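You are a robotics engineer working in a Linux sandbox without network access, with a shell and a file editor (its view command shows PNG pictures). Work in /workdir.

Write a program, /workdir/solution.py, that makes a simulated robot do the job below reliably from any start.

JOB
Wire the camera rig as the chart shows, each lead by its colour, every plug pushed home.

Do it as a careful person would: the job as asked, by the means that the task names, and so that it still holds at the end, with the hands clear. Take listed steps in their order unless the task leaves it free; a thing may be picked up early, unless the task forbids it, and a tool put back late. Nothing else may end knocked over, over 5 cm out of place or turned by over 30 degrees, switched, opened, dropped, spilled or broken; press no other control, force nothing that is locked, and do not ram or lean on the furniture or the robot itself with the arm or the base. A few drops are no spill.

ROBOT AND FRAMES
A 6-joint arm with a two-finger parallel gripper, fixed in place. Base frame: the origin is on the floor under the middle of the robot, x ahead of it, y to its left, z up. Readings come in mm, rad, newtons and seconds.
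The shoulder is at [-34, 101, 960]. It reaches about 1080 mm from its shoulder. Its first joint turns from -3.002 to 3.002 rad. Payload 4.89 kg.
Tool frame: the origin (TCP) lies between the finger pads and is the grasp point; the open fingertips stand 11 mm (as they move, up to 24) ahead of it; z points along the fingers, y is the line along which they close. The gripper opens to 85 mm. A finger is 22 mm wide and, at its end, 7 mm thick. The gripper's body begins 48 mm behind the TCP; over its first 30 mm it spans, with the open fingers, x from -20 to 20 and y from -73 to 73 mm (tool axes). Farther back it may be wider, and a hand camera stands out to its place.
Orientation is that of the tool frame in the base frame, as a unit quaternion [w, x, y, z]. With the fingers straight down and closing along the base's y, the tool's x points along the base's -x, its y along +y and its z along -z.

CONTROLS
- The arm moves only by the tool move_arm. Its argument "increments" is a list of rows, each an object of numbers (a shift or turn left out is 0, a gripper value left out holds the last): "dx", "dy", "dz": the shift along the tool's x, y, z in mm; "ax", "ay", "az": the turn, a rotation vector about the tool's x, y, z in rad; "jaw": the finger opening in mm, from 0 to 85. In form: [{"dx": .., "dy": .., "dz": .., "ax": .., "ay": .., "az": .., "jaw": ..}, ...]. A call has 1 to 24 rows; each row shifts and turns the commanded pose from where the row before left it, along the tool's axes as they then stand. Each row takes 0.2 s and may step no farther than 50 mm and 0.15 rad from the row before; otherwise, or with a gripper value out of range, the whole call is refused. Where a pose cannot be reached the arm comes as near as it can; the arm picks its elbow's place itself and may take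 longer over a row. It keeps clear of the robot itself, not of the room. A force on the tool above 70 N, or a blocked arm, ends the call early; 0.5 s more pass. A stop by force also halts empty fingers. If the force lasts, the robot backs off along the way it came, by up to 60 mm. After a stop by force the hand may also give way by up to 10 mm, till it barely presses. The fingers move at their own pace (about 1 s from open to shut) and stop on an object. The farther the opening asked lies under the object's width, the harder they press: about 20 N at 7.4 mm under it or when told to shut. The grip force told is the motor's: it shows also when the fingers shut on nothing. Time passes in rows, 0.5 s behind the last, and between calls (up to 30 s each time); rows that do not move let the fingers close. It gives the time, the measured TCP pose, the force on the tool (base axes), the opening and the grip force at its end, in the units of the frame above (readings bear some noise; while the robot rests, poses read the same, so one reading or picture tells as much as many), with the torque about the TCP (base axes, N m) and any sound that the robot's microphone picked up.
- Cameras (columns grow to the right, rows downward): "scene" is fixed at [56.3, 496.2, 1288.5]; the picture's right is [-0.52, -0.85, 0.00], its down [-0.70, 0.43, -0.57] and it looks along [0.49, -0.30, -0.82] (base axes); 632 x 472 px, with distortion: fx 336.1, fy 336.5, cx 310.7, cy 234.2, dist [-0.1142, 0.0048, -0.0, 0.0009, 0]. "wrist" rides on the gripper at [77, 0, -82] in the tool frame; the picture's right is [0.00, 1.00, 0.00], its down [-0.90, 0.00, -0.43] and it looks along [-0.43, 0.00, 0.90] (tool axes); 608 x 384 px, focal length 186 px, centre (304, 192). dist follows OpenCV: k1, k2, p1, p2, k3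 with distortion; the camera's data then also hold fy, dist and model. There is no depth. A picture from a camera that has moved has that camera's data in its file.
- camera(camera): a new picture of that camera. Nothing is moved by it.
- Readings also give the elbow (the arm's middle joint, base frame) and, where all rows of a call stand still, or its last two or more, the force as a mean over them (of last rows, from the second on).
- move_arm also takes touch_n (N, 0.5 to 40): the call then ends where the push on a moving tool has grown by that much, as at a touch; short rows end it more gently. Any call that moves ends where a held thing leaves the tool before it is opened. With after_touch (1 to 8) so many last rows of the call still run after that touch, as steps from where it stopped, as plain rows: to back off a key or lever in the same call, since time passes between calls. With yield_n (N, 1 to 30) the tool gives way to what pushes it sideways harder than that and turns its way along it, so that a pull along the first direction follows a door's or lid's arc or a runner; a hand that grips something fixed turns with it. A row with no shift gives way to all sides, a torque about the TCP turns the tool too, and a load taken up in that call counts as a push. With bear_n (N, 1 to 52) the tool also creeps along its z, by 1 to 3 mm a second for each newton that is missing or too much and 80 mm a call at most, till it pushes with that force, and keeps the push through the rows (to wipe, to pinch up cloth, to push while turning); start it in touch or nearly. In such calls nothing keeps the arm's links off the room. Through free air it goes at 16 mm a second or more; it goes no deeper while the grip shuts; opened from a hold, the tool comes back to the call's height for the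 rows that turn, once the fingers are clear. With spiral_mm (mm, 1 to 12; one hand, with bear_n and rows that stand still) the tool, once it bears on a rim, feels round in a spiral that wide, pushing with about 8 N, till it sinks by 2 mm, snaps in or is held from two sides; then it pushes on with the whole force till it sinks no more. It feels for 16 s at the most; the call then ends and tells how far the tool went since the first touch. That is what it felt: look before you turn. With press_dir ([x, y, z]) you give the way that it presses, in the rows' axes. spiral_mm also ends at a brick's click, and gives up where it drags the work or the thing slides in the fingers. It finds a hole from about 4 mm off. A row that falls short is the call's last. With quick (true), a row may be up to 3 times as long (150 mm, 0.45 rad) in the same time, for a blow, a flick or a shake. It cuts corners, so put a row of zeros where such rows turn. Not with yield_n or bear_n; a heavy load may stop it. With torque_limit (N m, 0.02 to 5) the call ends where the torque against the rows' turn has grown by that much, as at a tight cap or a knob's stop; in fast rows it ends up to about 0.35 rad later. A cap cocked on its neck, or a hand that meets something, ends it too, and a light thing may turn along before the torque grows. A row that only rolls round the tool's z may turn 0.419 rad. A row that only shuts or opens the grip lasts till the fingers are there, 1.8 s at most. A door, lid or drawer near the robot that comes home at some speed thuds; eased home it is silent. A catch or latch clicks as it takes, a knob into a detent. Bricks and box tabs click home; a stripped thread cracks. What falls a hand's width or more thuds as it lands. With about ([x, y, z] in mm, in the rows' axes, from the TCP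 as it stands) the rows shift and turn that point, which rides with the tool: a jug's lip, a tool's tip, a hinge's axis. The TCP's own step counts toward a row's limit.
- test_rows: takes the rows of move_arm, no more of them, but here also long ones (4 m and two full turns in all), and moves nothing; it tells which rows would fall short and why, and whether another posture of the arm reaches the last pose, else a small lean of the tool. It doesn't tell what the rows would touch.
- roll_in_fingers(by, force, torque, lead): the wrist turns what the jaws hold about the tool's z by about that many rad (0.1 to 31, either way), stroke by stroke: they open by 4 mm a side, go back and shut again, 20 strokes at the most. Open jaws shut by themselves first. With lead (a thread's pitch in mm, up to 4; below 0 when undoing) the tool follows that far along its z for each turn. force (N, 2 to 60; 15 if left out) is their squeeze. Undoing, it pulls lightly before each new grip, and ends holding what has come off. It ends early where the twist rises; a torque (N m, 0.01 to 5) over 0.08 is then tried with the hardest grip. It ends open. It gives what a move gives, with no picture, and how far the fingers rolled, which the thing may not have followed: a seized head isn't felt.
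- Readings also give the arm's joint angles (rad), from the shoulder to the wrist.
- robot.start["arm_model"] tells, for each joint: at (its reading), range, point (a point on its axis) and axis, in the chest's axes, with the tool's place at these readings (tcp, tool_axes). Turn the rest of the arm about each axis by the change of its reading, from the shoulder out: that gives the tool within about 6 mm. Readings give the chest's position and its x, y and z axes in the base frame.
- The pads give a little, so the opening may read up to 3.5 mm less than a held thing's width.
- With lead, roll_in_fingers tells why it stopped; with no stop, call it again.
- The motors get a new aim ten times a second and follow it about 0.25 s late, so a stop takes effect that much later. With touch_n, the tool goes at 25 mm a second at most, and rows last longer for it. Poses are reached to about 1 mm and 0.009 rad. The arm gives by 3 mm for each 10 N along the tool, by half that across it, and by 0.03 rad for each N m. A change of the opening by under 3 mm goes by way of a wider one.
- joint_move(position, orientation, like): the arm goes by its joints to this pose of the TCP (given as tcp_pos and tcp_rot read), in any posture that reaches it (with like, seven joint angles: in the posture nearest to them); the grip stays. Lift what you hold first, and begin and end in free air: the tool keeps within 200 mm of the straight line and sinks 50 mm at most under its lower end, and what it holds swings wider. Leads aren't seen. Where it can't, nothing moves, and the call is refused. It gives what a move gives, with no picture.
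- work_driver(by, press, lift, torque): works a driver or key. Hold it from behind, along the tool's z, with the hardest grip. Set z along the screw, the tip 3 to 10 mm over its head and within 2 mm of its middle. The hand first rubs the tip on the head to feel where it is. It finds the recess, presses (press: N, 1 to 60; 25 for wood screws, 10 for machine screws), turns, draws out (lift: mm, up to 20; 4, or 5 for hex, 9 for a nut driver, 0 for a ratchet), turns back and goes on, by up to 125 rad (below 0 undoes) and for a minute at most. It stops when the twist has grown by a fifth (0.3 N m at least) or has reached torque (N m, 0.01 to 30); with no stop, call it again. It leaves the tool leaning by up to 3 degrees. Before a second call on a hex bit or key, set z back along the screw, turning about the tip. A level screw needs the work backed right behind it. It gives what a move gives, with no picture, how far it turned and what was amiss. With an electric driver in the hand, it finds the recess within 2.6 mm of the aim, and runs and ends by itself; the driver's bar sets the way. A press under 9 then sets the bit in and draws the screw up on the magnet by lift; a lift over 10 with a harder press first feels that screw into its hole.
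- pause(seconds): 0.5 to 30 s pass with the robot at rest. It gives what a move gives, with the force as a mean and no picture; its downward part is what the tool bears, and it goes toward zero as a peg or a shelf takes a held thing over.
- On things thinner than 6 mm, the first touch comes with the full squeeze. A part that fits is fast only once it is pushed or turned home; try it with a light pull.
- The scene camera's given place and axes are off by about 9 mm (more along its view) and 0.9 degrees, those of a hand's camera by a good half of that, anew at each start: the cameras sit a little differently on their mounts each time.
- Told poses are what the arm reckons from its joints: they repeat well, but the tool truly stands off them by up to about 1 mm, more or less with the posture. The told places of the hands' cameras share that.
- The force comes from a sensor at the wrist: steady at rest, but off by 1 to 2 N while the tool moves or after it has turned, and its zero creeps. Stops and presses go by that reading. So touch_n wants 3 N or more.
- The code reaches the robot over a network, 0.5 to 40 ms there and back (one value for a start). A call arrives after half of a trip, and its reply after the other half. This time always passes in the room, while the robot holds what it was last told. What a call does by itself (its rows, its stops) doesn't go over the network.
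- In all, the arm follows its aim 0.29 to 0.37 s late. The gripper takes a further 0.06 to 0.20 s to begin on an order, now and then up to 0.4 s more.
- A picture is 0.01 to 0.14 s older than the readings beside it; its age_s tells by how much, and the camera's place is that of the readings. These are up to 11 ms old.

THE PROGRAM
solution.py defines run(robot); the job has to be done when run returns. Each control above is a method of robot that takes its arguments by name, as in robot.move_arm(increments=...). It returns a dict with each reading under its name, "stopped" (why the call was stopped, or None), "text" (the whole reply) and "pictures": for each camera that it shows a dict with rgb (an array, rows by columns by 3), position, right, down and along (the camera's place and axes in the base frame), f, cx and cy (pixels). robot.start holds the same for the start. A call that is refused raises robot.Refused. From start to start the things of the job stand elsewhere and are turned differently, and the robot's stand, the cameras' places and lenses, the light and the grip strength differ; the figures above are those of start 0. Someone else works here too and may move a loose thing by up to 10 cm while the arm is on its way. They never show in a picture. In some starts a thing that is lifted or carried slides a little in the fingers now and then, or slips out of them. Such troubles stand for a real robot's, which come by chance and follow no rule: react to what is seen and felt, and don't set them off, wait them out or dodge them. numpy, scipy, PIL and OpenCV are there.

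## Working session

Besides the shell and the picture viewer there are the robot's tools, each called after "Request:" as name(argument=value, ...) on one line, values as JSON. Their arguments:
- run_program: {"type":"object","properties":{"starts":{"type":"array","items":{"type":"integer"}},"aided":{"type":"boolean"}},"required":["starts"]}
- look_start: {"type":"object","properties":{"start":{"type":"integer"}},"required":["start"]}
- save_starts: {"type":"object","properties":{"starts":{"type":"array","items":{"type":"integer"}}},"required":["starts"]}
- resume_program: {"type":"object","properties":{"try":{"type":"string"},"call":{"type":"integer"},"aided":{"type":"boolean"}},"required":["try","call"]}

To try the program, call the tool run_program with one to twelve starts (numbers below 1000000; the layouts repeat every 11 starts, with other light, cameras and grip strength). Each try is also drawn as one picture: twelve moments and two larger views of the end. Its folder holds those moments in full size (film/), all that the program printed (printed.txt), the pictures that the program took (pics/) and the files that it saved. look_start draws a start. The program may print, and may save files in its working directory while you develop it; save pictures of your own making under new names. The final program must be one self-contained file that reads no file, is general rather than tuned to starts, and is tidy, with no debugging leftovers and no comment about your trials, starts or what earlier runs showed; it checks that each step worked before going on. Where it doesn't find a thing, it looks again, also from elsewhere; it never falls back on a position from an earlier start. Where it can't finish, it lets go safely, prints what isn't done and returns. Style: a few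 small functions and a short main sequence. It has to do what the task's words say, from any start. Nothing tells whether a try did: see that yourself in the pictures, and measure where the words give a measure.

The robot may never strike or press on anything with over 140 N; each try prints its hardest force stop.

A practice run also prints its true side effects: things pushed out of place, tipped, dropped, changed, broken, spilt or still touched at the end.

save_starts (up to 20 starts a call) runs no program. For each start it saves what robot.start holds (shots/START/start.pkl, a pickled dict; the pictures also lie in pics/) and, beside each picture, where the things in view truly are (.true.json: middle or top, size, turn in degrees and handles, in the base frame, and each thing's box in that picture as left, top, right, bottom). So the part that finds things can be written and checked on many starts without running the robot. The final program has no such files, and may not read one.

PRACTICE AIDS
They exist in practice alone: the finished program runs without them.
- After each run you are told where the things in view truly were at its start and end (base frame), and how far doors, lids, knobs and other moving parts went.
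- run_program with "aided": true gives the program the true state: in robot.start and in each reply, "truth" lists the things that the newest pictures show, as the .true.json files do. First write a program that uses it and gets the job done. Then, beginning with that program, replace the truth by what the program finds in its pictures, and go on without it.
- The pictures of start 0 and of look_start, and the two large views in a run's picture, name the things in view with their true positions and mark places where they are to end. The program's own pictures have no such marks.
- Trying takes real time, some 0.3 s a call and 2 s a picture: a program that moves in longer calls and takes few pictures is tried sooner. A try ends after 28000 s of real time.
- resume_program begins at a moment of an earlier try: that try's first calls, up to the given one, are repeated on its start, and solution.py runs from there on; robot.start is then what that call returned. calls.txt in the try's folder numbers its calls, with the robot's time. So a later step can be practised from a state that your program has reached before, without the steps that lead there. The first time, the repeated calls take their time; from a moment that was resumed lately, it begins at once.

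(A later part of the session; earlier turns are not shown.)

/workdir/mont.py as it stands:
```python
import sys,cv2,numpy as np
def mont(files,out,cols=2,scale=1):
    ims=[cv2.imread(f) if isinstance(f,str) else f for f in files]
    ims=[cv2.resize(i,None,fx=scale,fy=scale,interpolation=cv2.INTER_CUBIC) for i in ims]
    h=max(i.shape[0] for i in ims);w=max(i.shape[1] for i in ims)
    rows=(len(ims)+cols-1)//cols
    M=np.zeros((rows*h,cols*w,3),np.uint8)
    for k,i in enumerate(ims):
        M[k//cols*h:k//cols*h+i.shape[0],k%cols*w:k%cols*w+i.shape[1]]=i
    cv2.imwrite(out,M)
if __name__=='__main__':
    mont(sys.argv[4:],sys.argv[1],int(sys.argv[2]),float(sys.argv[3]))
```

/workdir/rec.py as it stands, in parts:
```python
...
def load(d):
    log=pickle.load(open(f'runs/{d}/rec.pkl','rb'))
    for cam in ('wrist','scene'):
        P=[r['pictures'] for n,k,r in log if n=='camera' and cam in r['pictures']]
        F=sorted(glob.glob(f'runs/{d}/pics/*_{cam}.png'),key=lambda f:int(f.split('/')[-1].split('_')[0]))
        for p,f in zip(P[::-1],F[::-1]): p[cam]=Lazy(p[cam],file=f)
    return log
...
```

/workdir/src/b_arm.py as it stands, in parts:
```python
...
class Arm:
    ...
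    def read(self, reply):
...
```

```bash
cd /workdir; cat src/d_scene.py; sed -n 1,279p src/e_plugs.py
```

```text
# ---------------------------------------------------------------- the table, the rig and the chart

class Scene:
    """Where the fixed things stand, and the colour cast of the light."""

    def __init__(self, rig, views):
        self.place_rig(rig)
        self.table = rig[2] - HUB_HEIGHT
        whites = self.room((SOCKETS[:, None] + WHITE_SPOTS).reshape(-1, 3))
        white = np.nanmedian([[sample(v.rgb[..., c], v.pixels(whites), np.nan) for v in views]
                              for c in range(3)], axis=(1, 2))
        self.gain = (160 / white).astype(np.float32)
        self.front, self.middle = self.table_edges(views)
        self.wiring, self.plugged = None, {}
        self.landings, self.rests = ({colour: [] for colour in HUES} for _ in range(2))

    def place_rig(self, rig):
        self.origin, self.yaw, self.axes = rig[:3], rig[3], turn(z=rig[3])
        self.sockets = self.room(SOCKETS)

    def room(self, local):
        return np.asarray(local) @ self.axes.T + self.origin

    def local(self, points):
        return (np.asarray(points) - self.origin) @ self.axes

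    def filled_sockets(self, colour):
        return [k for k in self.wiring[colour] if k in self.plugged]

    def empty_sockets(self, colour):
        return [k for k in self.wiring[colour] if k not in self.plugged]

    def table_edges(self, views):
        """The x of the table's front edge and the y of its middle."""
        def steps(xs, ys, axis):
            grid = np.stack(np.broadcast_arrays(xs[:, None], ys[None], self.table), -1)
            total = 0
            for view in views:
                top = np.log(sample(view.rgb[..., 2], view.pixels(grid), np.nan) + 20)
                top = np.moveaxis(top, axis, 0)
                total = total + np.percentile(np.nan_to_num(top[6:] - top[:-6]), (35, 65), axis=1)
            return np.maximum(total[0], -total[1])

        xs = self.origin[0] + np.arange(-230.0, -70.0)
        front = xs[3 + np.argmax(steps(xs, self.origin[1] + np.arange(-400.0, 400.0, 8), 0))]
        ys = self.origin[1] + np.arange(-90.0, 90.0)
        xs = front + np.arange(20.0, 260.0, 6)
        both = steps(xs, ys + TABLE_HALF, 1) + steps(xs, ys - TABLE_HALF, 1)
        return front, ys[3 + np.argmax(both)]

    def chart_point(self, left, up):
        """A point on the chart's face, from the middle of its foot."""
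        return np.stack(np.broadcast_arrays(self.front + CHART_FOOT + up * np.sin(CHART_LEAN), self.middle + left,
                                            self.table + up * np.cos(CHART_LEAN)), -1)

    def edge_distance(self, points):
        return np.minimum(TABLE_DEPTH / 2 - np.abs(points[..., 0] - self.front - TABLE_DEPTH / 2),
                          TABLE_HALF - np.abs(points[..., 1] - self.middle))

    def inside(self, point):
        """The nearest point that is well away from the table's front and sides."""
        side = TABLE_HALF - 140
        return np.clip(point, [self.front + 180, self.middle - side, -np.inf], [np.inf, self.middle + side, np.inf])

    def rig_distance(self, points, boxes=None):
        boxes = RIG_BOXES if boxes is None else boxes
        local = self.local(points)[..., None, :]
        outside = np.maximum(boxes[:, 0] - local, local - boxes[:, 1])
        return (np.linalg.norm(np.maximum(outside, 0), axis=-1) + np.minimum(outside.max(-1), 0)).min(-1)

    def chart_distance(self, points):
        d = points - self.chart_point(0, 0)
        face = np.maximum(d[..., 2] * np.sin(CHART_LEAN) - d[..., 0] * np.cos(CHART_LEAN), -d[..., 0])
        outside = np.stack([face, np.abs(d[..., 1]) - CHART_HALF, d[..., 2] - CHART_TOP], -1)
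        return np.linalg.norm(np.maximum(outside, 0), axis=-1) + np.minimum(outside.max(-1), 0)

    def before_chart(self, view, points, margin=0.0):
        """Which of the points the chart doesn't hide."""
        sight = points + np.linspace(0.02, 1, 20)[:, None, None] * (view.place - points)
        return self.chart_distance(sight).min(0) > margin

    def surface(self, view, pixels, above=0.0):
        """Where the rays meet the table or the rig, raised by `above`, and which box they meet (-1: none)."""
        rays = view.rays(pixels)
        rays[..., 2] = np.minimum(rays[..., 2], -1e-3)
        depth = (self.table + above - view.place[2]) / rays[..., 2]
        which = np.full(depth.shape, -1)
        start, local = self.local(view.place - above * UP), rays @ self.axes + 1e-9
        for k, box in enumerate(RIG_BOXES):
            low, high = (box[0] - start) / local, (box[1] - start) / local
            enter, leave = np.minimum(low, high).max(-1), np.maximum(low, high).min(-1)
            nearer = (enter < leave) & (enter > 0) & (enter < depth)
            depth, which = np.where(nearer, enter, depth), np.where(nearer, k, which)
        return view.place + rays * depth[..., None], which


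def hue_maps(rgb):
    """Hue in degrees, colourfulness and saturation of a white-balanced picture."""
    hue, saturation, _ = cv2.split(cv2.cvtColor(cv2.GaussianBlur(rgb, (0, 0), 0.7), cv2.COLOR_RGB2HSV))
    return hue, np.ptp(rgb, axis=2), saturation


def hue_match(hue, colour):
    low, high = HUES[colour]
    return (hue - low) % 360 < high - low


def read_chart(scene, view):
    """For each colour, the numbers of its device socket and its hub socket; None if unclear."""
    grid = scene.chart_point(np.arange(200.0, -200.0, -1)[None], np.arange(60.0, 260.0)[:, None])
    pixels = view.pixels(grid).astype(np.float32)
    hue, chroma, saturation = hue_maps(cv2.remap(view.rgb * scene.gain, pixels, None, cv2.INTER_LINEAR))
    lines = {}
    for colour in HUES:
        mask = (hue_match(hue, colour) & (saturation > 0.24) & (chroma > 20)).astype(np.uint8)
        depth = cv2.GaussianBlur(mask * chroma, (0, 0), 3)
        peaks = np.argwhere((depth == cv2.dilate(depth, np.ones((21, 21)))) & (depth > 0.45 * depth.max()))
        pairs = [(a, b) for a in peaks for b in peaks if b[0] - a[0] > 90]
        if not pairs:
            return None
        lines[colour] = max(pairs, key=lambda pair: min(depth[tuple(end)] for end in pair))
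    ends = np.array(list(lines.values()))
    if np.ptp(ends[..., 0], axis=0).max() > 20 or np.diff(np.sort(ends[..., 1], 0), axis=0).min() < 25:
        return None
    ranks = ends[..., 1].argsort(0).argsort(0)
    return {colour: (int(6 + device), int(hub)) for colour, (hub, device) in zip(lines, ranks)}


# ---------------------------------------------------------------- seeing plugs

BODY_CORNERS = np.array([[x * (13 - a), y * (7 - b), z * (7 - c)] for x in (-1, 1) for y in (-1, 1)
                         for z in (-1, 1) for a, b, c in 0.9 * (1 - np.eye(3))])


class Plug:
    """A plug as seen: the middle of its body, its heading, how far the pin dips, its roll."""

    def __init__(self, colour, state):
        self.colour, self.state = colour, np.array(state, float)
        self.misfit, self.others = 0.0, ()
        self.place, self.heading = self.state[:3], wrap(self.state[3])
        self.dip, self.roll = self.state[4], wrap(4 * self.state[5]) / 4
        self.axes = turn(z=self.heading) @ turn(y=self.dip) @ turn(x=self.roll)

    def points(self, local):
        return np.asarray(local, float) @ self.axes.T + self.place

    def __repr__(self):  # DEV
        return "%s %s m%.3f" % (self.colour, np.r_[self.place, np.degrees([self.heading, self.dip, self.roll])].round(1), self.misfit)  # DEV


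def colour_maps(scene, view):
    """For each colour, how much of each pixel it covers (0 to 1)."""
    if not hasattr(view, "covers"):
        rgb = view.rgb * scene.gain
        hue, chroma, saturation = hue_maps(rgb)
        grid = np.stack(np.meshgrid(*(np.arange(0.0, n, 2) for n in hue.shape[::-1])), -1)
        housing = np.isin(scene.surface(view, grid)[1], (3, 4)).astype(np.uint8)
        housing = cv2.dilate(cv2.resize(housing, hue.shape[::-1]), np.ones((5, 5))) > 0
        soft_hue, _, soft_saturation = hue_maps(cv2.GaussianBlur(rgb, (0, 0), 1.0))
        brightness = cv2.GaussianBlur(rgb.max(2), (0, 0), 0.7)
        view.covers, view.dark, faint = {}, brightness < 42, np.clip(0.42 * brightness, 5, 16)
        for colour in HUES:
            match = hue_match(hue, colour) & (chroma > 0.4 * faint)
            if colour == "blue":
                match &= ~housing | (soft_hue + 30 * soft_saturation > 232.5)
            amount = cv2.GaussianBlur(np.where(match, chroma, 0), (0, 0), 0.5)
            strong = amount * (saturation > (0.45 if colour in ("red", "orange", "yellow") else 0.24))
            level = cv2.dilate(strong, cv2.getStructuringElement(cv2.MORPH_ELLIPSE, (5, 5)))
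            view.covers[colour] = np.clip(amount / np.maximum(level, faint), 0, 1) * (level > 0.8 * faint)
    return view.covers


def hull_depth(corners, pixels):
    """How far, in pixels, each pixel lies inside the convex hull of the corners."""
    hull = corners[cv2.convexHull(corners.astype(np.float32), returnPoints=False)[:, 0]]
    sides = np.roll(hull, -1, 0) - hull
    inward = np.column_stack([-sides[:, 1], sides[:, 0]]) / (np.linalg.norm(sides, axis=1, keepdims=True) + 1e-9)
    return (pixels @ inward.T - (hull * inward).sum(1)).min(1)


def rod_depth(view, ends, radii, pixels):
    """The same for a round, tapering rod."""
    a, b = view.pixels(ends)
    part = np.clip((pixels - a) @ (b - a) / ((b - a) @ (b - a) + 1e-9), 0, 1)
    radius = (radii[0] + part * (radii[1] - radii[0])) * view.f / ((ends[0] - view.place) @ view.axes[:, 2])
    return radius - np.linalg.norm(pixels - a - part[:, None] * (b - a), axis=1)


class Patch:
    """The pixels round a plug in one picture."""

    def __init__(self, scene, view, colour, place, radius=32):
        covers = colour_maps(scene, view)
        self.view, self.scale = view, view.f / max((place - view.place) @ view.axes[:, 2], 40)
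        u, v = view.pixels(place)
        reach = radius * self.scale * np.hypot(1, np.linalg.norm([u, v] - view.middle) / view.f)
        rows, columns = np.indices(view.dark.shape)
        hidden = view.dark | (sum(covers[c] for c in HUES if c != colour) > 0.4)
        use = (np.hypot(columns - u, rows - v) < reach) & (~hidden | (covers[colour] > 0.5))
        self.pixels = np.column_stack([columns[use], rows[use]]).astype(float)
        self.cover = np.clip(covers[colour][use] * 1.25 - 0.125, 0, 1)

    def misses(self, plugs, blur):
        """The plugs' outline, softened by `blur` mm, against the colour seen."""
        view, soft, depths, pins = self.view, max(0.35, blur * self.scale), [], []
        for plug in plugs:
            depths += [hull_depth(view.pixels(plug.points(BODY_CORNERS)), self.pixels),
                       rod_depth(view, plug.points([[-13, 0, 0], [-22, 0, 0]]), (3.8, 2.7), self.pixels)]
            pin = rod_depth(view, plug.points([[15, 0, 0], [22, 0, 0]]), (PIN_SPAN[plug.colour],) * 2, self.pixels)
            pins.append(np.clip(pin + 0.5, 0, 1) * ((view.place - plug.points([13, 0, 0])) @ plug.axes[:, 0] > 0))
        misses = 0.5 + 0.5 * np.tanh(np.max(depths, 0) / soft / 2) - self.cover
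        return misses * (1 - np.max(pins, 0) * (misses > 0)) / self.scale


def rough_misfit(patches, plugs):
    return sum(np.sum(patch.misses(plugs, 1.0) ** 2) for patch in patches)


def fit_plug(patches, guess, slack, others=()):
    """Fit a plug to the patches, beside any others of its colour.

    `slack` is how far it may be off: ahead, aside, up, heading, dip, roll.
    """
    free = np.flatnonzero(slack)
    slack = np.asarray(slack, float)[free]

    def plug_at(x):
        change = np.zeros(6)
        change[free] = x * slack
        change[:3] = turn(z=guess.heading) @ change[:3]
        return Plug(guess.colour, guess.state + change)

    def misses(x, blur):
        return np.concatenate([patch.misses([plug_at(x), *others], blur) for patch in patches] + [x])

    x = np.zeros(len(free))
    for blur in (1.5, 0.2):
        x = least_squares(lambda y: misses(y - 1, blur), x + 1, diff_step=0.004, max_nfev=14, ftol=1e-3).x - 1
    plug = plug_at(x)
    plug.misfit, plug.others = np.sum(misses(x, blur) ** 2) / len(patches) / 400, others
    return plug


def fit_pair(scene, patches, blob):
    """Both plugs of a lead, lying side by side where a single one was fitted; the rear one first."""
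    def lying(heading, ahead, aside):
        return Plug(blob.colour, [*(blob.place + turn(z=heading) @ [ahead, aside, 0])[:2], scene.table + 7, heading, 0, 0])

    def refined(a, b):
        for slack in ([6, 4, 0, 0.4, 0, 0],) * 4 + ([3, 3, 2, 0.2, 0.1, 0.3],) * 2:
            a, b = b, fit_plug(patches, a, slack, [b])
        return a, b

    pairs = [(lying(heading, ahead, 7.5), lying(heading, -ahead, -7.5))
             for heading in np.arange(16) * np.pi / 8 for ahead in (-6, 0, 6)]
    pairs += [(lying(blob.heading, 0, 0), lying(blob.heading, ahead, aside))
              for ahead in range(-30, 31, 10) for aside in (-26, -18, 18, 26)]
    pairs.sort(key=lambda pair: rough_misfit(patches, pair))
    pair = min((refined(*pair) for pair in pairs[:2]), key=lambda pair: pair[1].misfit)
    return sorted(pair, key=lambda plug: plug.place @ flat(pair[0].heading))


def filled(scene, view, plug):
    """The share of a plug's body that shows its colour, not counting a cable across it."""
    pixels = view.pixels(plug.points([[x, y, 0] for x in (-9, -4.5, 0, 4.5, 9) for y in (-4, 0, 4)]))
    shown = {colour: sample(cover, pixels) > 0.5 for colour, cover in colour_maps(scene, view).items()}
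    own = shown.pop(plug.colour)
    return own.sum() / max(np.sum(own | ~np.any(list(shown.values()), 0)), 11)


def back_to_front(scene, view, plug):
    """Whether the cable's colour shows where the plug's pin is taken to be."""
    pixels = view.pixels(plug.points([[x, y, 0] for x in (19, 21, 23) for y in (-1, 0, 1)]))
    return sample(colour_maps(scene, view)[plug.colour], pixels).mean() > 0.25


def standing(scene, colour, socket, proud=0.0):
    return Plug(colour, [*scene.sockets[socket] + (13 + proud) * UP, scene.yaw, np.pi / 2, 0])


def thick_places(scene, view, colour):
    """Where a colour shows on the table in a patch as thick as a plug, the thickest first."""
    mask = (colour_maps(scene, view)[colour] > 0.5).astype(np.uint8)
    thickness = cv2.GaussianBlur(cv2.distanceTransform(mask, cv2.DIST_L2, 5), (0, 0), 1.0)
    peaks = np.argwhere((thickness == cv2.dilate(thickness, np.ones((5, 5)))) & (thickness > 1.4))
    peaks = peaks[np.argsort(-thickness[tuple(peaks.T)])]
    pixels = peaks[:, ::-1].astype(float)
    places, boxes = scene.surface(view, pixels, 7.0)
    radii = thickness[tuple(peaks.T)] * ((places - view.place) @ view.axes[:, 2]) / view.f
    good = (radii > 4.2) & (radii < 18) & (boxes < 1) & (scene.edge_distance(places) > -5)
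    for socket in scene.filled_sockets(colour):
        good &= rod_depth(view, scene.sockets[socket] + [0 * UP, 35 * UP], (10, 10), pixels) < 0
    return places[good & scene.before_chart(view, places)]


def spot_plugs(scene, views, colour):
    """The loose plugs of a colour in pictures from above, taken as lying flat."""
    sights = [(view, place) for view in views for place in thick_places(scene, view, colour)]
    plugs = []
    for view, place in sorted(sights, key=lambda s: (s[1] - s[0].place) @ s[0].axes[:, 2] // 40
                              + np.linalg.norm(s[1] - s[0].place) // 40):
        if any(np.linalg.norm(place - plug.place) < 13 for plug in plugs):
            continue
        patches = [Patch(scene, view, colour, place)]
        turned = [Plug(colour, [*place, heading, 0, 0]) for heading in np.arange(12) * np.pi / 6]
        turned.sort(key=lambda plug: rough_misfit(patches, [plug]))
        fits = [fit_plug(patches, plug, [6, 6, 0, 0.5, 0, 0]) for plug in turned[:3]]
        plug = min(fits, key=lambda plug: plug.misfit)
        if filled(scene, view, plug) > 0.6 and all(np.linalg.norm(plug.place - p.place) > 11 for p in plugs):
            plugs.append(plug)
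    return plugs


def lead_masks(scene, view):
    """For each colour, the pixels of the table that differ from its plain top by that hue."""
    grid = np.stack(np.meshgrid(*(np.arange(0.0, n, 2) for n in view.rgb.shape[1::-1])), -1)
    points, boxes = scene.surface(view, grid, 3.0)
    table = (boxes < 0) & (scene.edge_distance(points) > 10) & (np.abs(points - view.place)[..., 1] < 290)
    table[table] = scene.before_chart(view, points[table], 16)
    table = (cv2.resize(table.astype(np.uint8), view.rgb.shape[1::-1]) > 0) & (view.rgb.max(2) > 35)
    rgb = view.rgb / np.median(view.rgb[table], 0) * 160 if table.any() else view.rgb
    hue, chroma, _ = hue_maps(cv2.GaussianBlur(rgb, (0, 0), 0.6))
    strong = table & (chroma > np.maximum(13, 0.5 * cv2.dilate(chroma, np.ones((5, 5)))))
    masks = {}
    for colour in HUES:
        _, labels, stats, _ = cv2.connectedComponentsWithStats((strong & hue_match(hue, colour)).astype(np.uint8))
        masks[colour] = ((labels > 0) & (stats[labels, cv2.CC_STAT_AREA] > 14)).astype(np.uint8)
    return masks


def cuts(view, masks):
    """For each colour, how many times the other leads cut across it in a picture."""
    def tone(mask, blur):
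        weight = cv2.GaussianBlur(mask.astype(np.float32), (0, 0), blur)[..., None]
        return cv2.GaussianBlur(rgb * mask[..., None], (0, 0), blur) / (weight + 1e-6)

    rgb = cv2.GaussianBlur(view.rgb, (0, 0), 0.5)
    rgb -= 0.5 * rgb.mean(2, keepdims=True)
    near = [cv2.dilate(mask, np.ones((7, 7))) > 0 for mask in masks.values()]
    gaps = [np.where(zone, np.linalg.norm(rgb - tone(mask, 5), axis=2), 1e3) for zone, mask in zip(near, masks.values())]
    nearest = np.argmin([1.25 * np.linalg.norm(rgb - tone(sum(near) == 0, 8), axis=2), *gaps], 0)
    counts = {}
    for k, colour in enumerate(masks, 1):
        _, pieces, stats, _ = cv2.connectedComponentsWithStats(np.uint8(nearest == k))
        own = (pieces > 0) & (stats[pieces, cv2.CC_STAT_AREA] > 12)
        bridges = cv2.dilate(np.uint8(nearest > 0), np.ones((3, 3))) & cv2.dilate(np.uint8(own), np.ones((13, 13)))
        counts[colour] = len(set(pieces[own])) - len(set(cv2.connectedComponents(bridges)[1][own]))
    return counts


class Leads:
    """The leads as seen from above: points on each, its loose plugs, and how often other leads lie across it."""

    def __init__(self, scene, views):
        self.scene, self.views = scene, views
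        self.points, self.plugs, self.covered = {}, {}, {}
        masks = [lead_masks(scene, view) for view in views]
        counts = [cuts(view, mask) for view, mask in zip(views, masks)]
        for colour in HUES:
            self.points[colour] = np.vstack([view.on_level(np.argwhere(mask[colour])[:, ::-1], scene.table + 3)
                                             for view, mask in zip(views, masks)])
            self.plugs[colour] = spot_plugs(scene, views, colour) if scene.empty_sockets(colour) else []
            fullest = np.argsort([mask[colour].sum() for mask in masks])[-2:]
            self.covered[colour] = min(counts[k][colour] for k in fullest)

    def space(self, colour, plug=None):
        """A function that tells the free space at places, once that lead, or only that plug of it, is gone."""
        def staying(points, other):
            points = np.reshape(points, (-1, 3))
            if other == colour and plug:
                x, y, _ = ((points - plug.place) @ turn(z=plug.heading)).T
                return points[(np.abs(x + 25) > 55) | (np.abs(y) > 13 + np.clip(-0.3 * (x + 20), 0, None)), :2]
            return points[:0 if other == colour else None, :2]

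        outline = [[x, y, 0] for x in (-12, 0, 12) for y in (-7, 7)] + [[25, 0, 0]]
        cables = cKDTree(np.vstack([SHOULDER[:2], *(staying(self.points[c], c) for c in HUES)]))
        plugs = cKDTree(np.vstack([SHOULDER[:2], *(staying([p.points(outline) for p in self.plugs[c]], c) for c in HUES)]))
        scene = self.scene
        return lambda places: np.min([cables.query(places[..., :2])[0], 0.7 * plugs.query(places[..., :2])[0] - 5,
                                      scene.edge_distance(places) - 10, scene.rig_distance(places) - 15,
                                      scene.chart_distance(places) - 15], 0)


def crowding(scene, views, plug, along, heights):
    """How much of the room for the fingers beside a plug is taken, at those heights from its middle."""
    spots = np.array([[x, side * y, z] for x in np.arange(*along, 1.5) for side in (-1, 1)
                      for y in np.arange(11.5, 20, 1.5) for z in heights])
    spots = plug.place + spots @ turn(z=plug.heading).T
    taken = [np.min([sample(colour_maps(scene, view)[colour], view.pixels(spots)) for view in views], 0)
             for colour in HUES]
    for other in plug.others:
        x, y, _ = ((spots - other.place) @ other.axes).T
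        taken.append((x > 0) & (x < 15 + PIN_LENGTH[other.colour]) & (np.abs(y) < PIN_SPAN[other.colour] + 2))
    return np.mean(np.max(taken, 0) > 0.6)


def blade_on_edge(hold, views):
    """Whether the held plug's blade stands across the line of the jaws, by where its edges show."""
    def edges(view, y):
        spots = [[x, side * (y + out), 0] for x in (16, 17.5, 19, 20.5) for side in (-1, 1) for out in (-1.1, 1.1)]
        shades = np.log(sample(view.rgb.mean(2), hold.view.pixels(hold.seen.points(spots))) + 12).reshape(4, 2, 2)
        return np.abs(np.diff(shades, axis=2).mean(0)).min()

    print("   blade", *("%.2f/%.2f" % (edges(view, 2.3), edges(view, 6.1)) for view in views))  # DEV
    return sum(edges(view, 2.3) - edges(view, 6.1) for view in views) > 0
```

```bash
cd /workdir; cat rec.py; cat > dp.py <<'E'
import re,sys,numpy as np
from rec import load
from scipy.spatial.transform import Rotation as R
COL={0:'blue',6:'blue',2:'yellow',7:'yellow',3:'purple',8:'purple',5:'red',9:'red',1:'green',10:'green',4:'orange',11:'orange'}
def ax(r): w,x,y,z=r['tcp_rot']; return R.from_quat([x,y,z,w]).as_matrix()
rows=[]
for d in sys.argv[1:]:
    try: log=load(d)
    except Exception as e: continue
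    t=open(f'runs/{d}/log.txt').read()
    ins=re.findall(r'in (\d+) yaw (\S+) (.*?) depth (\S+) sank (\S+)',t)
    calls=[i for i,(n,k,r) in enumerate(log) if 'spiral_mm' in k]
    for (s,y,h,dep,sank),i in zip(ins,calls):
        s=int(s); c=COL[s]; L=14 if c in('yellow','purple','orange') else 9; home=784-L+(20 if s>5 else 0)
        def plug(j):
            p=log[i][2]['tcp_pos']
            T=[x for x in log[j][2].get('truth') or [] if x['name']==c+' plug' and np.hypot(x['centre'][0]-p[0],x['centre'][1]-p[1])<45]
            return T[0] if T else None
        T=plug(i); T2=plug(min(i+2,len(log)-1))
        if not T or float(dep)<5: continue
        a,b=log[i-1][2],log[i][2]; A,B=ax(a),ax(b)
        l0,l1=[-np.arccos(-M[2,2]) for M in (A,B)]
        rows.append((d,i,s,h=='snap',float(dep)-L,T['foot_top_z'][0]-home,T2['foot_top_z'][0]-home if T2 else np.nan,l0,l1-l0,*(A.T@(np.array(b['tcp_pos'])-a['tcp_pos'])),b['force'][2],b['clock']-a['clock']))
    print(d,log[-1][2]['clock'],len(log),file=sys.stderr)
import pickle; pickle.dump(rows,open('dp.pkl','wb'))
for r in rows:
    if r[5]>=1 or not r[3] or r[4]<0.2: print('%s %4d s%2d %5s d%5.1f f%d/%s lean %.2f %+.2f'%r[:9],'F%.0f t%.1f'%r[-2:])
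ok=np.array([r[4:] for r in rows if r[3] and r[5]<=0]); print(len(ok)); print(np.percentile(ok[:,[0,3,4,-1]],[1,5,25,50,75,95,99],axis=0).round(2))
E
python3 dp.py $(ls runs | grep -E "^(024|025|028|030)_") 2>o2.txt | cut -c1-100; cat o2.txt | awk '{printf "%s:%d/%d ", substr($1,10), $2,$3}'
```

```text
import pickle,numpy as np,cv2,sys
from mont import mont
import glob
class Lazy(dict):
    def __missing__(s,k):
        if k!='rgb': raise KeyError(k)
        return cv2.imread(s['file'])[...,::-1]
def load(d):
    log=pickle.load(open(f'runs/{d}/rec.pkl','rb'))
    for cam in ('wrist','scene'):
        P=[r['pictures'] for n,k,r in log if n=='camera' and cam in r['pictures']]
        F=sorted(glob.glob(f'runs/{d}/pics/*_{cam}.png'),key=lambda f:int(f.split('/')[-1].split('_')[0]))
        for p,f in zip(P[::-1],F[::-1]): p[cam]=Lazy(p[cam],file=f)
    return log
def pics(log,cam='wrist'): return [(i,r['pictures'][cam]) for i,(n,k,r) in enumerate(log) if n=='camera' and cam in r['pictures']]
def bgr(p,tag=''):
    im=np.ascontiguousarray(p['rgb'][...,::-1]).copy(); cv2.putText(im,str(tag),(3,14),0,.55,(0,255,255)); return im
if __name__=='__main__':
    log=load(sys.argv[1]); a,b=int(sys.argv[2]),int(sys.argv[3]); 
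    ims=[bgr(p,i) for i,(n,k,r) in enumerate(log) if a<=i<=b and n=='camera' for p in r['pictures'].values()]
    mont(ims,'v/a.png',int(sys.argv[4]) if len(sys.argv)>4 else 3,float(sys.argv[5]) if len(sys.argv)>5 else 1)
:0/0 :0/0 -1][2],log[i][2];:0/0 :0/0 :0/0 :0/0 ^^^:0/0 :0/0 
```

```bash
cd /workdir; sed -i "s/a,b=log\[i-1\]\[2\],log\[i\]\[2\]/a,b=[log[j][2] for j in range(i) if 'tcp_rot' in log[j][2]][-1],log[i][2]/; s/log\[-1\]\[2\]\['clock'\]/[r['clock'] for n,k,r in log if 'clock' in r][-1]/" dp.py; python3 dp.py $(ls runs | grep -E "^(024|025|028|030)_") 2>o2.txt | cut -c1-100; tail -5 o2.txt; cat o2.txt | awk '{printf "%s:%d/%d ", substr($1,10), $2,$3}'
```

```text
024_start37  250 s 7  True d  0.0 f0/0.0 lean -0.52 -0.02 F1 t4.9
024_start37  267 s 7  True d  0.2 f0/0.0 lean -0.54 -0.03 F1 t4.5
024_start39  399 s11  True d  0.2 f0/0.0 lean -0.53 -0.02 F1 t5.4
024_start41  185 s 4 False d -5.4 f5/6.0 lean -0.78 -0.03 F1 t5.7
024_start42  285 s 0  True d  0.2 f0/0.0 lean -0.76 -0.06 F2 t3.8
024_start43  114 s 3  True d  0.1 f0/1.0 lean -0.78 -0.04 F2 t5.8
024_start43  547 s11  True d -0.7 f1/1.0 lean -0.77 -0.04 F2 t4.8
024_start43  564 s11 False d -0.4 f2/2.0 lean -0.82 -0.08 F1 t7.4
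024_start45  326 s 8 False d -3.4 f3/2.0 lean -0.78 -0.01 F6 t18.6
024_start45  430 s 7 False d -3.7 f4/4.0 lean -0.64 -0.02 F7 t18.5
025_start48  524 s 6  True d  0.1 f0/0.0 lean -0.52 -0.03 F2 t3.4
025_start48  541 s 6  True d -0.6 f1/1.0 lean -0.54 -0.05 F1 t3.8
025_start49  316 s10 False d  1.8 f1/1.0 lean -0.77 -0.13 F2 t6.8
025_start49  509 s 6 False d -1.5 f2/2.0 lean -0.65 -0.01 F12 t17.6
025_start49  526 s 6 False d -3.8 f6/7.0 lean -0.64 -0.15 F2 t8.2
025_start49  542 s 6 False d -1.6 f2/2.0 lean -0.79 -0.04 F2 t7.6
025_start49  693 s 4  True d  0.1 f0/0.0 lean -0.77 -0.01 F1 t4.8
025_start49  710 s 4 False d -2.5 f3/3.0 lean -0.79 -0.03 F2 t4.7
025_start49  726 s 4 False d  0.6 f0/0.0 lean -0.82 -0.04 F3 t6.6
025_start50  438 s 2  True d  0.2 f0/0.0 lean -0.65 -0.03 F1 t5.4
025_start51  369 s 2 False d -0.9 f2/3.0 lean -0.77 -0.10 F1 t12.4
025_start52  184 s 4 False d -3.7 f4/5.0 lean -0.78 -0.05 F0 t11.0
025_start55  183 s 2  True d  0.0 f0/0.0 lean -0.65 -0.04 F1 t4.7
025_start55  510 s 1 False d -0.1 f0/1.0 lean -0.65 -0.06 F1 t6.0
025_start55  527 s 1 False d  0.4 f0/1.0 lean -0.71 -0.07 F1 t11.2
025_start55  543 s 1  True d  0.2 f0/1.0 lean -0.79 -0.04 F1 t3.5
025_start58  211 s 3  True d  0.2 f1/2.0 lean -0.77 -0.07 F2 t4.9
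025_start58  516 s11 False d -5.9 f5/6.0 lean -0.77 -0.04 F4 t12.7
025_start58  533 s11  True d -0.4 f1/1.0 lean -0.82 -0.06 F-2 t12.6
025_start58  647 s 3 False d -1.7 f3/3.0 lean -0.77 -0.07 F3 t7.4
025_start58  664 s 3 False d -1.1 f2/3.0 lean -0.83 -0.07 F0 t10.8
025_start58  680 s 3 False d -2.9 f3/4.0 lean -0.90 -0.06 F2 t10.1
025_start58  697 s 3 False d -2.3 f3/3.0 lean -0.96 -0.04 F1 t4.9
025_start58  756 s 3 False d -6.3 f5/6.0 lean -0.77 -0.03 F2 t5.4
025_start58  773 s 3 False d -5.3 f5/6.0 lean -0.81 -0.04 F0 t3.0
025_start58  789 s 3 False d -3.7 f5/6.0 lean -0.86 -0.11 F1 t12.9
025_start58  806 s 3 False d -3.5 f4/5.0 lean -0.97 -0.06 F2 t3.2
025_start58  861 s 3 False d -8.8 f7/9.0 lean -0.78 -0.05 F0 t4.6
025_start58  878 s 3 False d -3.8 f5/6.0 lean -0.83 -0.09 F1 t5.7
025_start58  894 s 3 False d  0.9 f2/3.0 lean -0.92 -0.15 F2 t7.4
025_start58  911 s 3 False d  1.4 f2/3.0 lean -1.08 -0.15 F3 t5.0
025_start58 1558 s 8 False d 45.3 f-51/-50.0 lean -0.78 -0.10 F3 t7.1
025_start58 1617 s 8 False d  3.9 f-13/-38.0 lean -0.51 -0.01 F4 t7.3
025_start58 1674 s 8 False d 33.5 f-40/-36.0 lean -0.56 -0.08 F4 t16.1
025_start58 1732 s 8 False d 31.0 f-38/-37.0 lean -0.66 -0.06 F4 t17.4
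025_start58 1790 s 8 False d  3.3 f-12/-20.0 lean -0.63 -0.02 F2 t6.6
025_start58 1806 s 8 False d -3.6 f-23/-22.0 lean -0.66 +0.04 F3 t6.6
025_start58 1822 s 8 False d -1.0 f-31/-42.0 lean -0.62 +0.03 F4 t11.1
025_start58 1933 s 8 False d  3.1 f-11/-9.0 lean -0.77 +0.02 F3 t12.8
025_start58 1949 s 8 False d -8.8 f-5/-6.0 lean -0.74 -0.01 F9 t17.4
025_start59  442 s 7 False d -1.1 f2/2.0 lean -0.52 -0.07 F2 t6.8
025_start62  553 s 3 False d -1.9 f2/3.0 lean -0.66 -0.04 F4 t3.6
025_start62  670 s 0 False d -2.1 f4/4.0 lean -0.60 -0.10 F9 t17.2
025_start69  207 s 3  True d -0.5 f1/2.0 lean -0.77 -0.06 F2 t5.2
025_start69  302 s 2  True d -0.5 f1/3.0 lean -0.66 -0.08 F2 t3.9
025_start69  318 s 2 False d -3.0 f4/4.0 lean -0.73 -0.06 F1 t3.5
025_start69  334 s 2 False d -1.3 f2/3.0 lean -0.79 -0.08 F2 t12.7
028_start49   62 s 8  True d  0.2 f0/0.0 lean -0.52 -0.03 F2 t5.2
028_start49  517 s 1  True d  0.1 f0/0.0 lean -0.65 -0.01 F2 t3.5
028_start58  325 s 7  True d  0.0 f0/0.0 lean -0.65 -0.03 F3 t4.9
028_start58  570 s 1 False d -0.1 f1/1.0 lean -0.77 -0.07 F1 t5.9
028_start58  586 s 1 False d -2.4 f3/3.0 lean -0.83 -0.06 F3 t16.9
028_start58  601 s 1 False d  0.8 f0/1.0 lean -0.89 -0.09 F0 t3.9
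028_start58  616 s 1 False d  2.0 f0/1.0 lean -0.99 -0.12 F1 t8.4
028_start58  670 s 1  True d  0.2 f0/1.0 lean -0.77 -0.06 F1 t5.1
028_start69  692 s10  True d  0.0 f0/0.0 lean -0.66 -0.02 F4 t9.7
028_start70  150 s 7 False d -3.9 f4/5.0 lean -0.52 -0.05 F-2 t10.3
028_start70  434 s11  True d -1.0 f0/0.0 lean -0.65 -0.04 F2 t4.4
028_start70  549 s10  True d -1.0 f0/0.0 lean -0.64 -0.05 F1 t4.6
028_start71  271 s 2  True d  0.2 f0/0.0 lean -0.77 -0.04 F2 t5.1
028_start71  396 s11 False d -0.6 f2/3.0 lean -0.77 -0.08 F2 t6.2
028_start71  411 s11  True d  0.6 f1/2.0 lean -0.85 -0.09 F3 t5.2
028_start72 1073 s10 False d  0.5 f1/1.0 lean -0.86 -0.04 F2 t3.3
028_start73  159 s 7  True d  0.0 f0/0.0 lean -0.53 -0.02 F1 t3.7
028_start73  206 s 2 False d -4.3 f4/5.0 lean -0.66 -0.05 F-0 t8.9
028_start74  338 s 3  True d  0.2 f0/0.0 lean -0.64 -0.04 F2 t3.7
028_start74  581 s10  True d  0.1 f0/0.0 lean -0.65 -0.02 F2 t7.3
028_start74  627 s 1  True d  0.2 f0/0.0 lean -0.77 -0.02 F3 t9.7
028_start75  176 s 7 False d -5.9 f5/7.0 lean -0.77 -0.07 F8 t17.3
028_start75  268 s 6  True d -1.1 f2/1.0 lean -0.52 -0.04 F2 t3.7
028_start75  283 s 6  True d  0.1 f0/0.0 lean -0.56 -0.04 F2 t9.5
028_start75  474 s11  True d  0.2 f0/0.0 lean -0.53 -0.04 F2 t3.6
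028_start76  555 s 1  True d -0.1 f0/1.0 lean -0.77 -0.02 F3 t6.5
028_start77   96 s 3  True d  0.1 f0/0.0 lean -0.64 -0.02 F1 t3.3
028_start77  179 s 2 False d -3.8 f4/5.0 lean -0.66 -0.08 F1 t10.3
028_start77  473 s 1  True d -1.1 f2/2.0 lean -0.77 -0.04 F2 t3.7
028_start78  444 s 4 False d -4.1 f4/5.0 lean -0.77 -0.04 F2 t5.5
030_start79  224 s 8  True d  0.2 f0/0.0 lean -0.52 -0.04 F2 t4.8
030_start79  353 s 7 False d -0.2 f2/3.0 lean -0.65 -0.11 F1 t7.3
030_start79  368 s 7 False d  0.0 f2/2.0 lean -0.77 -0.11 F1 t13.5
030_start79  383 s 7 False d  2.3 f2/3.0 lean -0.88 -0.17 F1 t8.0
030_start79  398 s 7 False d  1.5 f2/2.0 lean -1.06 -0.15 F1 t7.8
030_start79  461 s 7  True d  0.0 f1/2.0 lean -0.78 -0.07 F2 t4.9
030_start81  545 s 4  True d  0.2 f0/0.0 lean -0.53 -0.03 F1 t4.7
030_start82  402 s11  True d  0.7 f1/1.0 lean -0.77 -0.10 F2 t5.8
030_start84  212 s 3 False d -6.5 f6/8.0 lean -0.77 -0.07 F2 t8.3
030_start84  227 s 3  True d  0.5 f1/1.0 lean -0.84 -0.07 F2 t4.3
030_start84  897 s 1  True d  0.2 f0/0.0 lean -0.77 -0.01 F3 t4.3
030_start85  194 s 4 False d -5.0 f4/6.0 lean -0.77 -0.02 F1 t6.3
030_start85  470 s 2 False d -1.8 f2/3.0 lean -0.76 -0.03 F2 t3.3
030_start85  485 s 2 False d -0.4 f2/3.0 lean -0.80 -0.09 F1 t12.5
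030_start85  500 s 2 False d -0.9 f2/3.0 lean -0.89 -0.07 F2 t4.4
030_start85  515 s 2 False d  1.5 f2/3.0 lean -0.97 -0.16 F2 t8.6
030_start85  568 s 2 False d -1.2 f2/3.0 lean -0.65 -0.05 F3 t4.6
030_start85  583 s 2 False d -0.9 f2/3.0 lean -0.70 -0.09 F1 t12.3
030_start86  239 s 6 False d -0.5 f2/2.0 lean -0.52 -0.01 F10 t17.5
030_start87  110 s 3 False d -1.1 f5/6.0 lean -0.66 -0.15 F2 t7.4
030_start87  577 s 1  True d -0.6 f0/0.0 lean -0.77 -0.03 F2 t4.4
030_start87  592 s 1  True d  0.2 f0/0.0 lean -0.80 -0.03 F2 t4.2
030_start88  451 s11 False d -4.6 f4/5.0 lean -0.76 -0.03 F1 t6.8
030_start88  466 s11 False d -0.2 f2/3.0 lean -0.80 -0.10 F1 t10.9
030_start88  481 s11 False d -1.1 f2/2.0 lean -0.91 -0.06 F2 t3.5
030_start89  442 s 4 False d -3.7 f4/5.0 lean -0.77 -0.05 F1 t9.9
030_start89  555 s 1  True d  0.1 f1/1.0 lean -0.65 -0.06 F2 t4.2
487
[[ 0.   -0.87 -0.12  3.3 ]
 [ 0.2  -0.78 -0.08  3.4 ]
 [ 0.5  -0.77 -0.06  3.9 ]
 [ 0.8  -0.69 -0.05  4.7 ]
 [ 1.1  -0.64 -0.04  5.2 ]
 [ 1.7  -0.52 -0.03  8.37]
 [ 3.31 -0.51 -0.02 11.87]]
030_start86 1176.4 612
030_start87 1168.6 606
030_start88 1202.4 645
030_start89 1083.2 569
030_start91 1083.8 549
37:1266/661 38:1032/552 39:1207/617 40:1251/680 41:1073/578 42:1125/595 43:1260/643 44:1043/550 45:1157/585 46:1095/557 48:1163/616 49:1659/829 50:1072/546 51:1124/570 52:1259/651 53:1130/586 54:1103/581 55:1218/642 58:4312/2062 59:1203/615 62:1313/701 69:1497/735 49:1032/531 58:1497/789 69:1620/797 70:1176/623 71:1092/558 72:3095/1326 73:1243/678 74:1328/641 75:1190/611 76:1121/569 77:1084/585 78:1078/571 79:1349/693 80:1053/538 81:1094/559 82:1041/536 83:1220/656 84:1990/995 85:1376/709 86:1176/612 87:1168/606 88:1202/645 89:1083/569 91:1083/549 
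```

```bash
cd /workdir; python3 - <<'E'
import pickle,numpy as np
rows=[r for r in pickle.load(open('dp.pkl','rb')) if abs(r[5])<9 and r[3] and r[7]>-0.95]
for k in (0,10,15,20,25):
    d=np.array([r[4]+k*r[8] for r in rows]); f0=np.array([r[5] for r in rows]); f1=np.array([r[6] for r in rows])
    ok=(f0<=0)&~(f1>0); mid=~ok&(f0<=1)&~(f1>1); bad=~ok&~mid
    print(k,'ok',ok.sum(),np.percentile(d[ok],[0.5,1,2,5,10,50]).round(2),'\n  mid',np.sort(d[mid]).round(1),'\n  bad',np.sort(d[bad]).round(1))
E
```

```text
0 ok 480 [-0.36  0.    0.1   0.2   0.4   0.8 ] 
  mid [-0.7 -0.6 -0.4 -0.1  0.1  0.1  0.2  0.2  0.4  0.5  0.5  0.7] 
  bad [-1.1 -1.1 -0.5 -0.5  0.   0.2  0.6]
10 ok 480 [-0.68 -0.36 -0.24 -0.13 -0.05  0.3 ] 
  mid [-1.1 -1.1 -1.  -0.5 -0.4 -0.3 -0.3 -0.3 -0.3 -0.2 -0.2 -0.1] 
  bad [-1.5 -1.5 -1.3 -1.1 -0.7 -0.5 -0.3]
15 ok 480 [-0.9  -0.57 -0.47 -0.33 -0.26  0.08] 
  mid [-1.4 -1.4 -1.3 -0.8 -0.8 -0.7 -0.7 -0.6 -0.5 -0.5 -0.5 -0.3] 
  bad [-1.8 -1.7 -1.6 -1.3 -1.  -0.9 -0.8]
20 ok 480 [-1.11 -0.94 -0.73 -0.6  -0.49 -0.16] 
  mid [-1.6 -1.6 -1.6 -1.3 -1.1 -1.1 -1.  -0.9 -0.7 -0.7 -0.6 -0.5] 
  bad [-2.  -2.  -1.9 -1.6 -1.3 -1.3 -1.2]
25 ok 480 [-1.39 -1.29 -1.13 -0.88 -0.75 -0.4 ] 
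  mid [-1.9 -1.9 -1.8 -1.8 -1.5 -1.4 -1.3 -1.3 -0.9 -0.9 -0.7 -0.7] 
  bad [-2.4 -2.2 -2.2 -1.9 -1.7 -1.7 -1.6]
```

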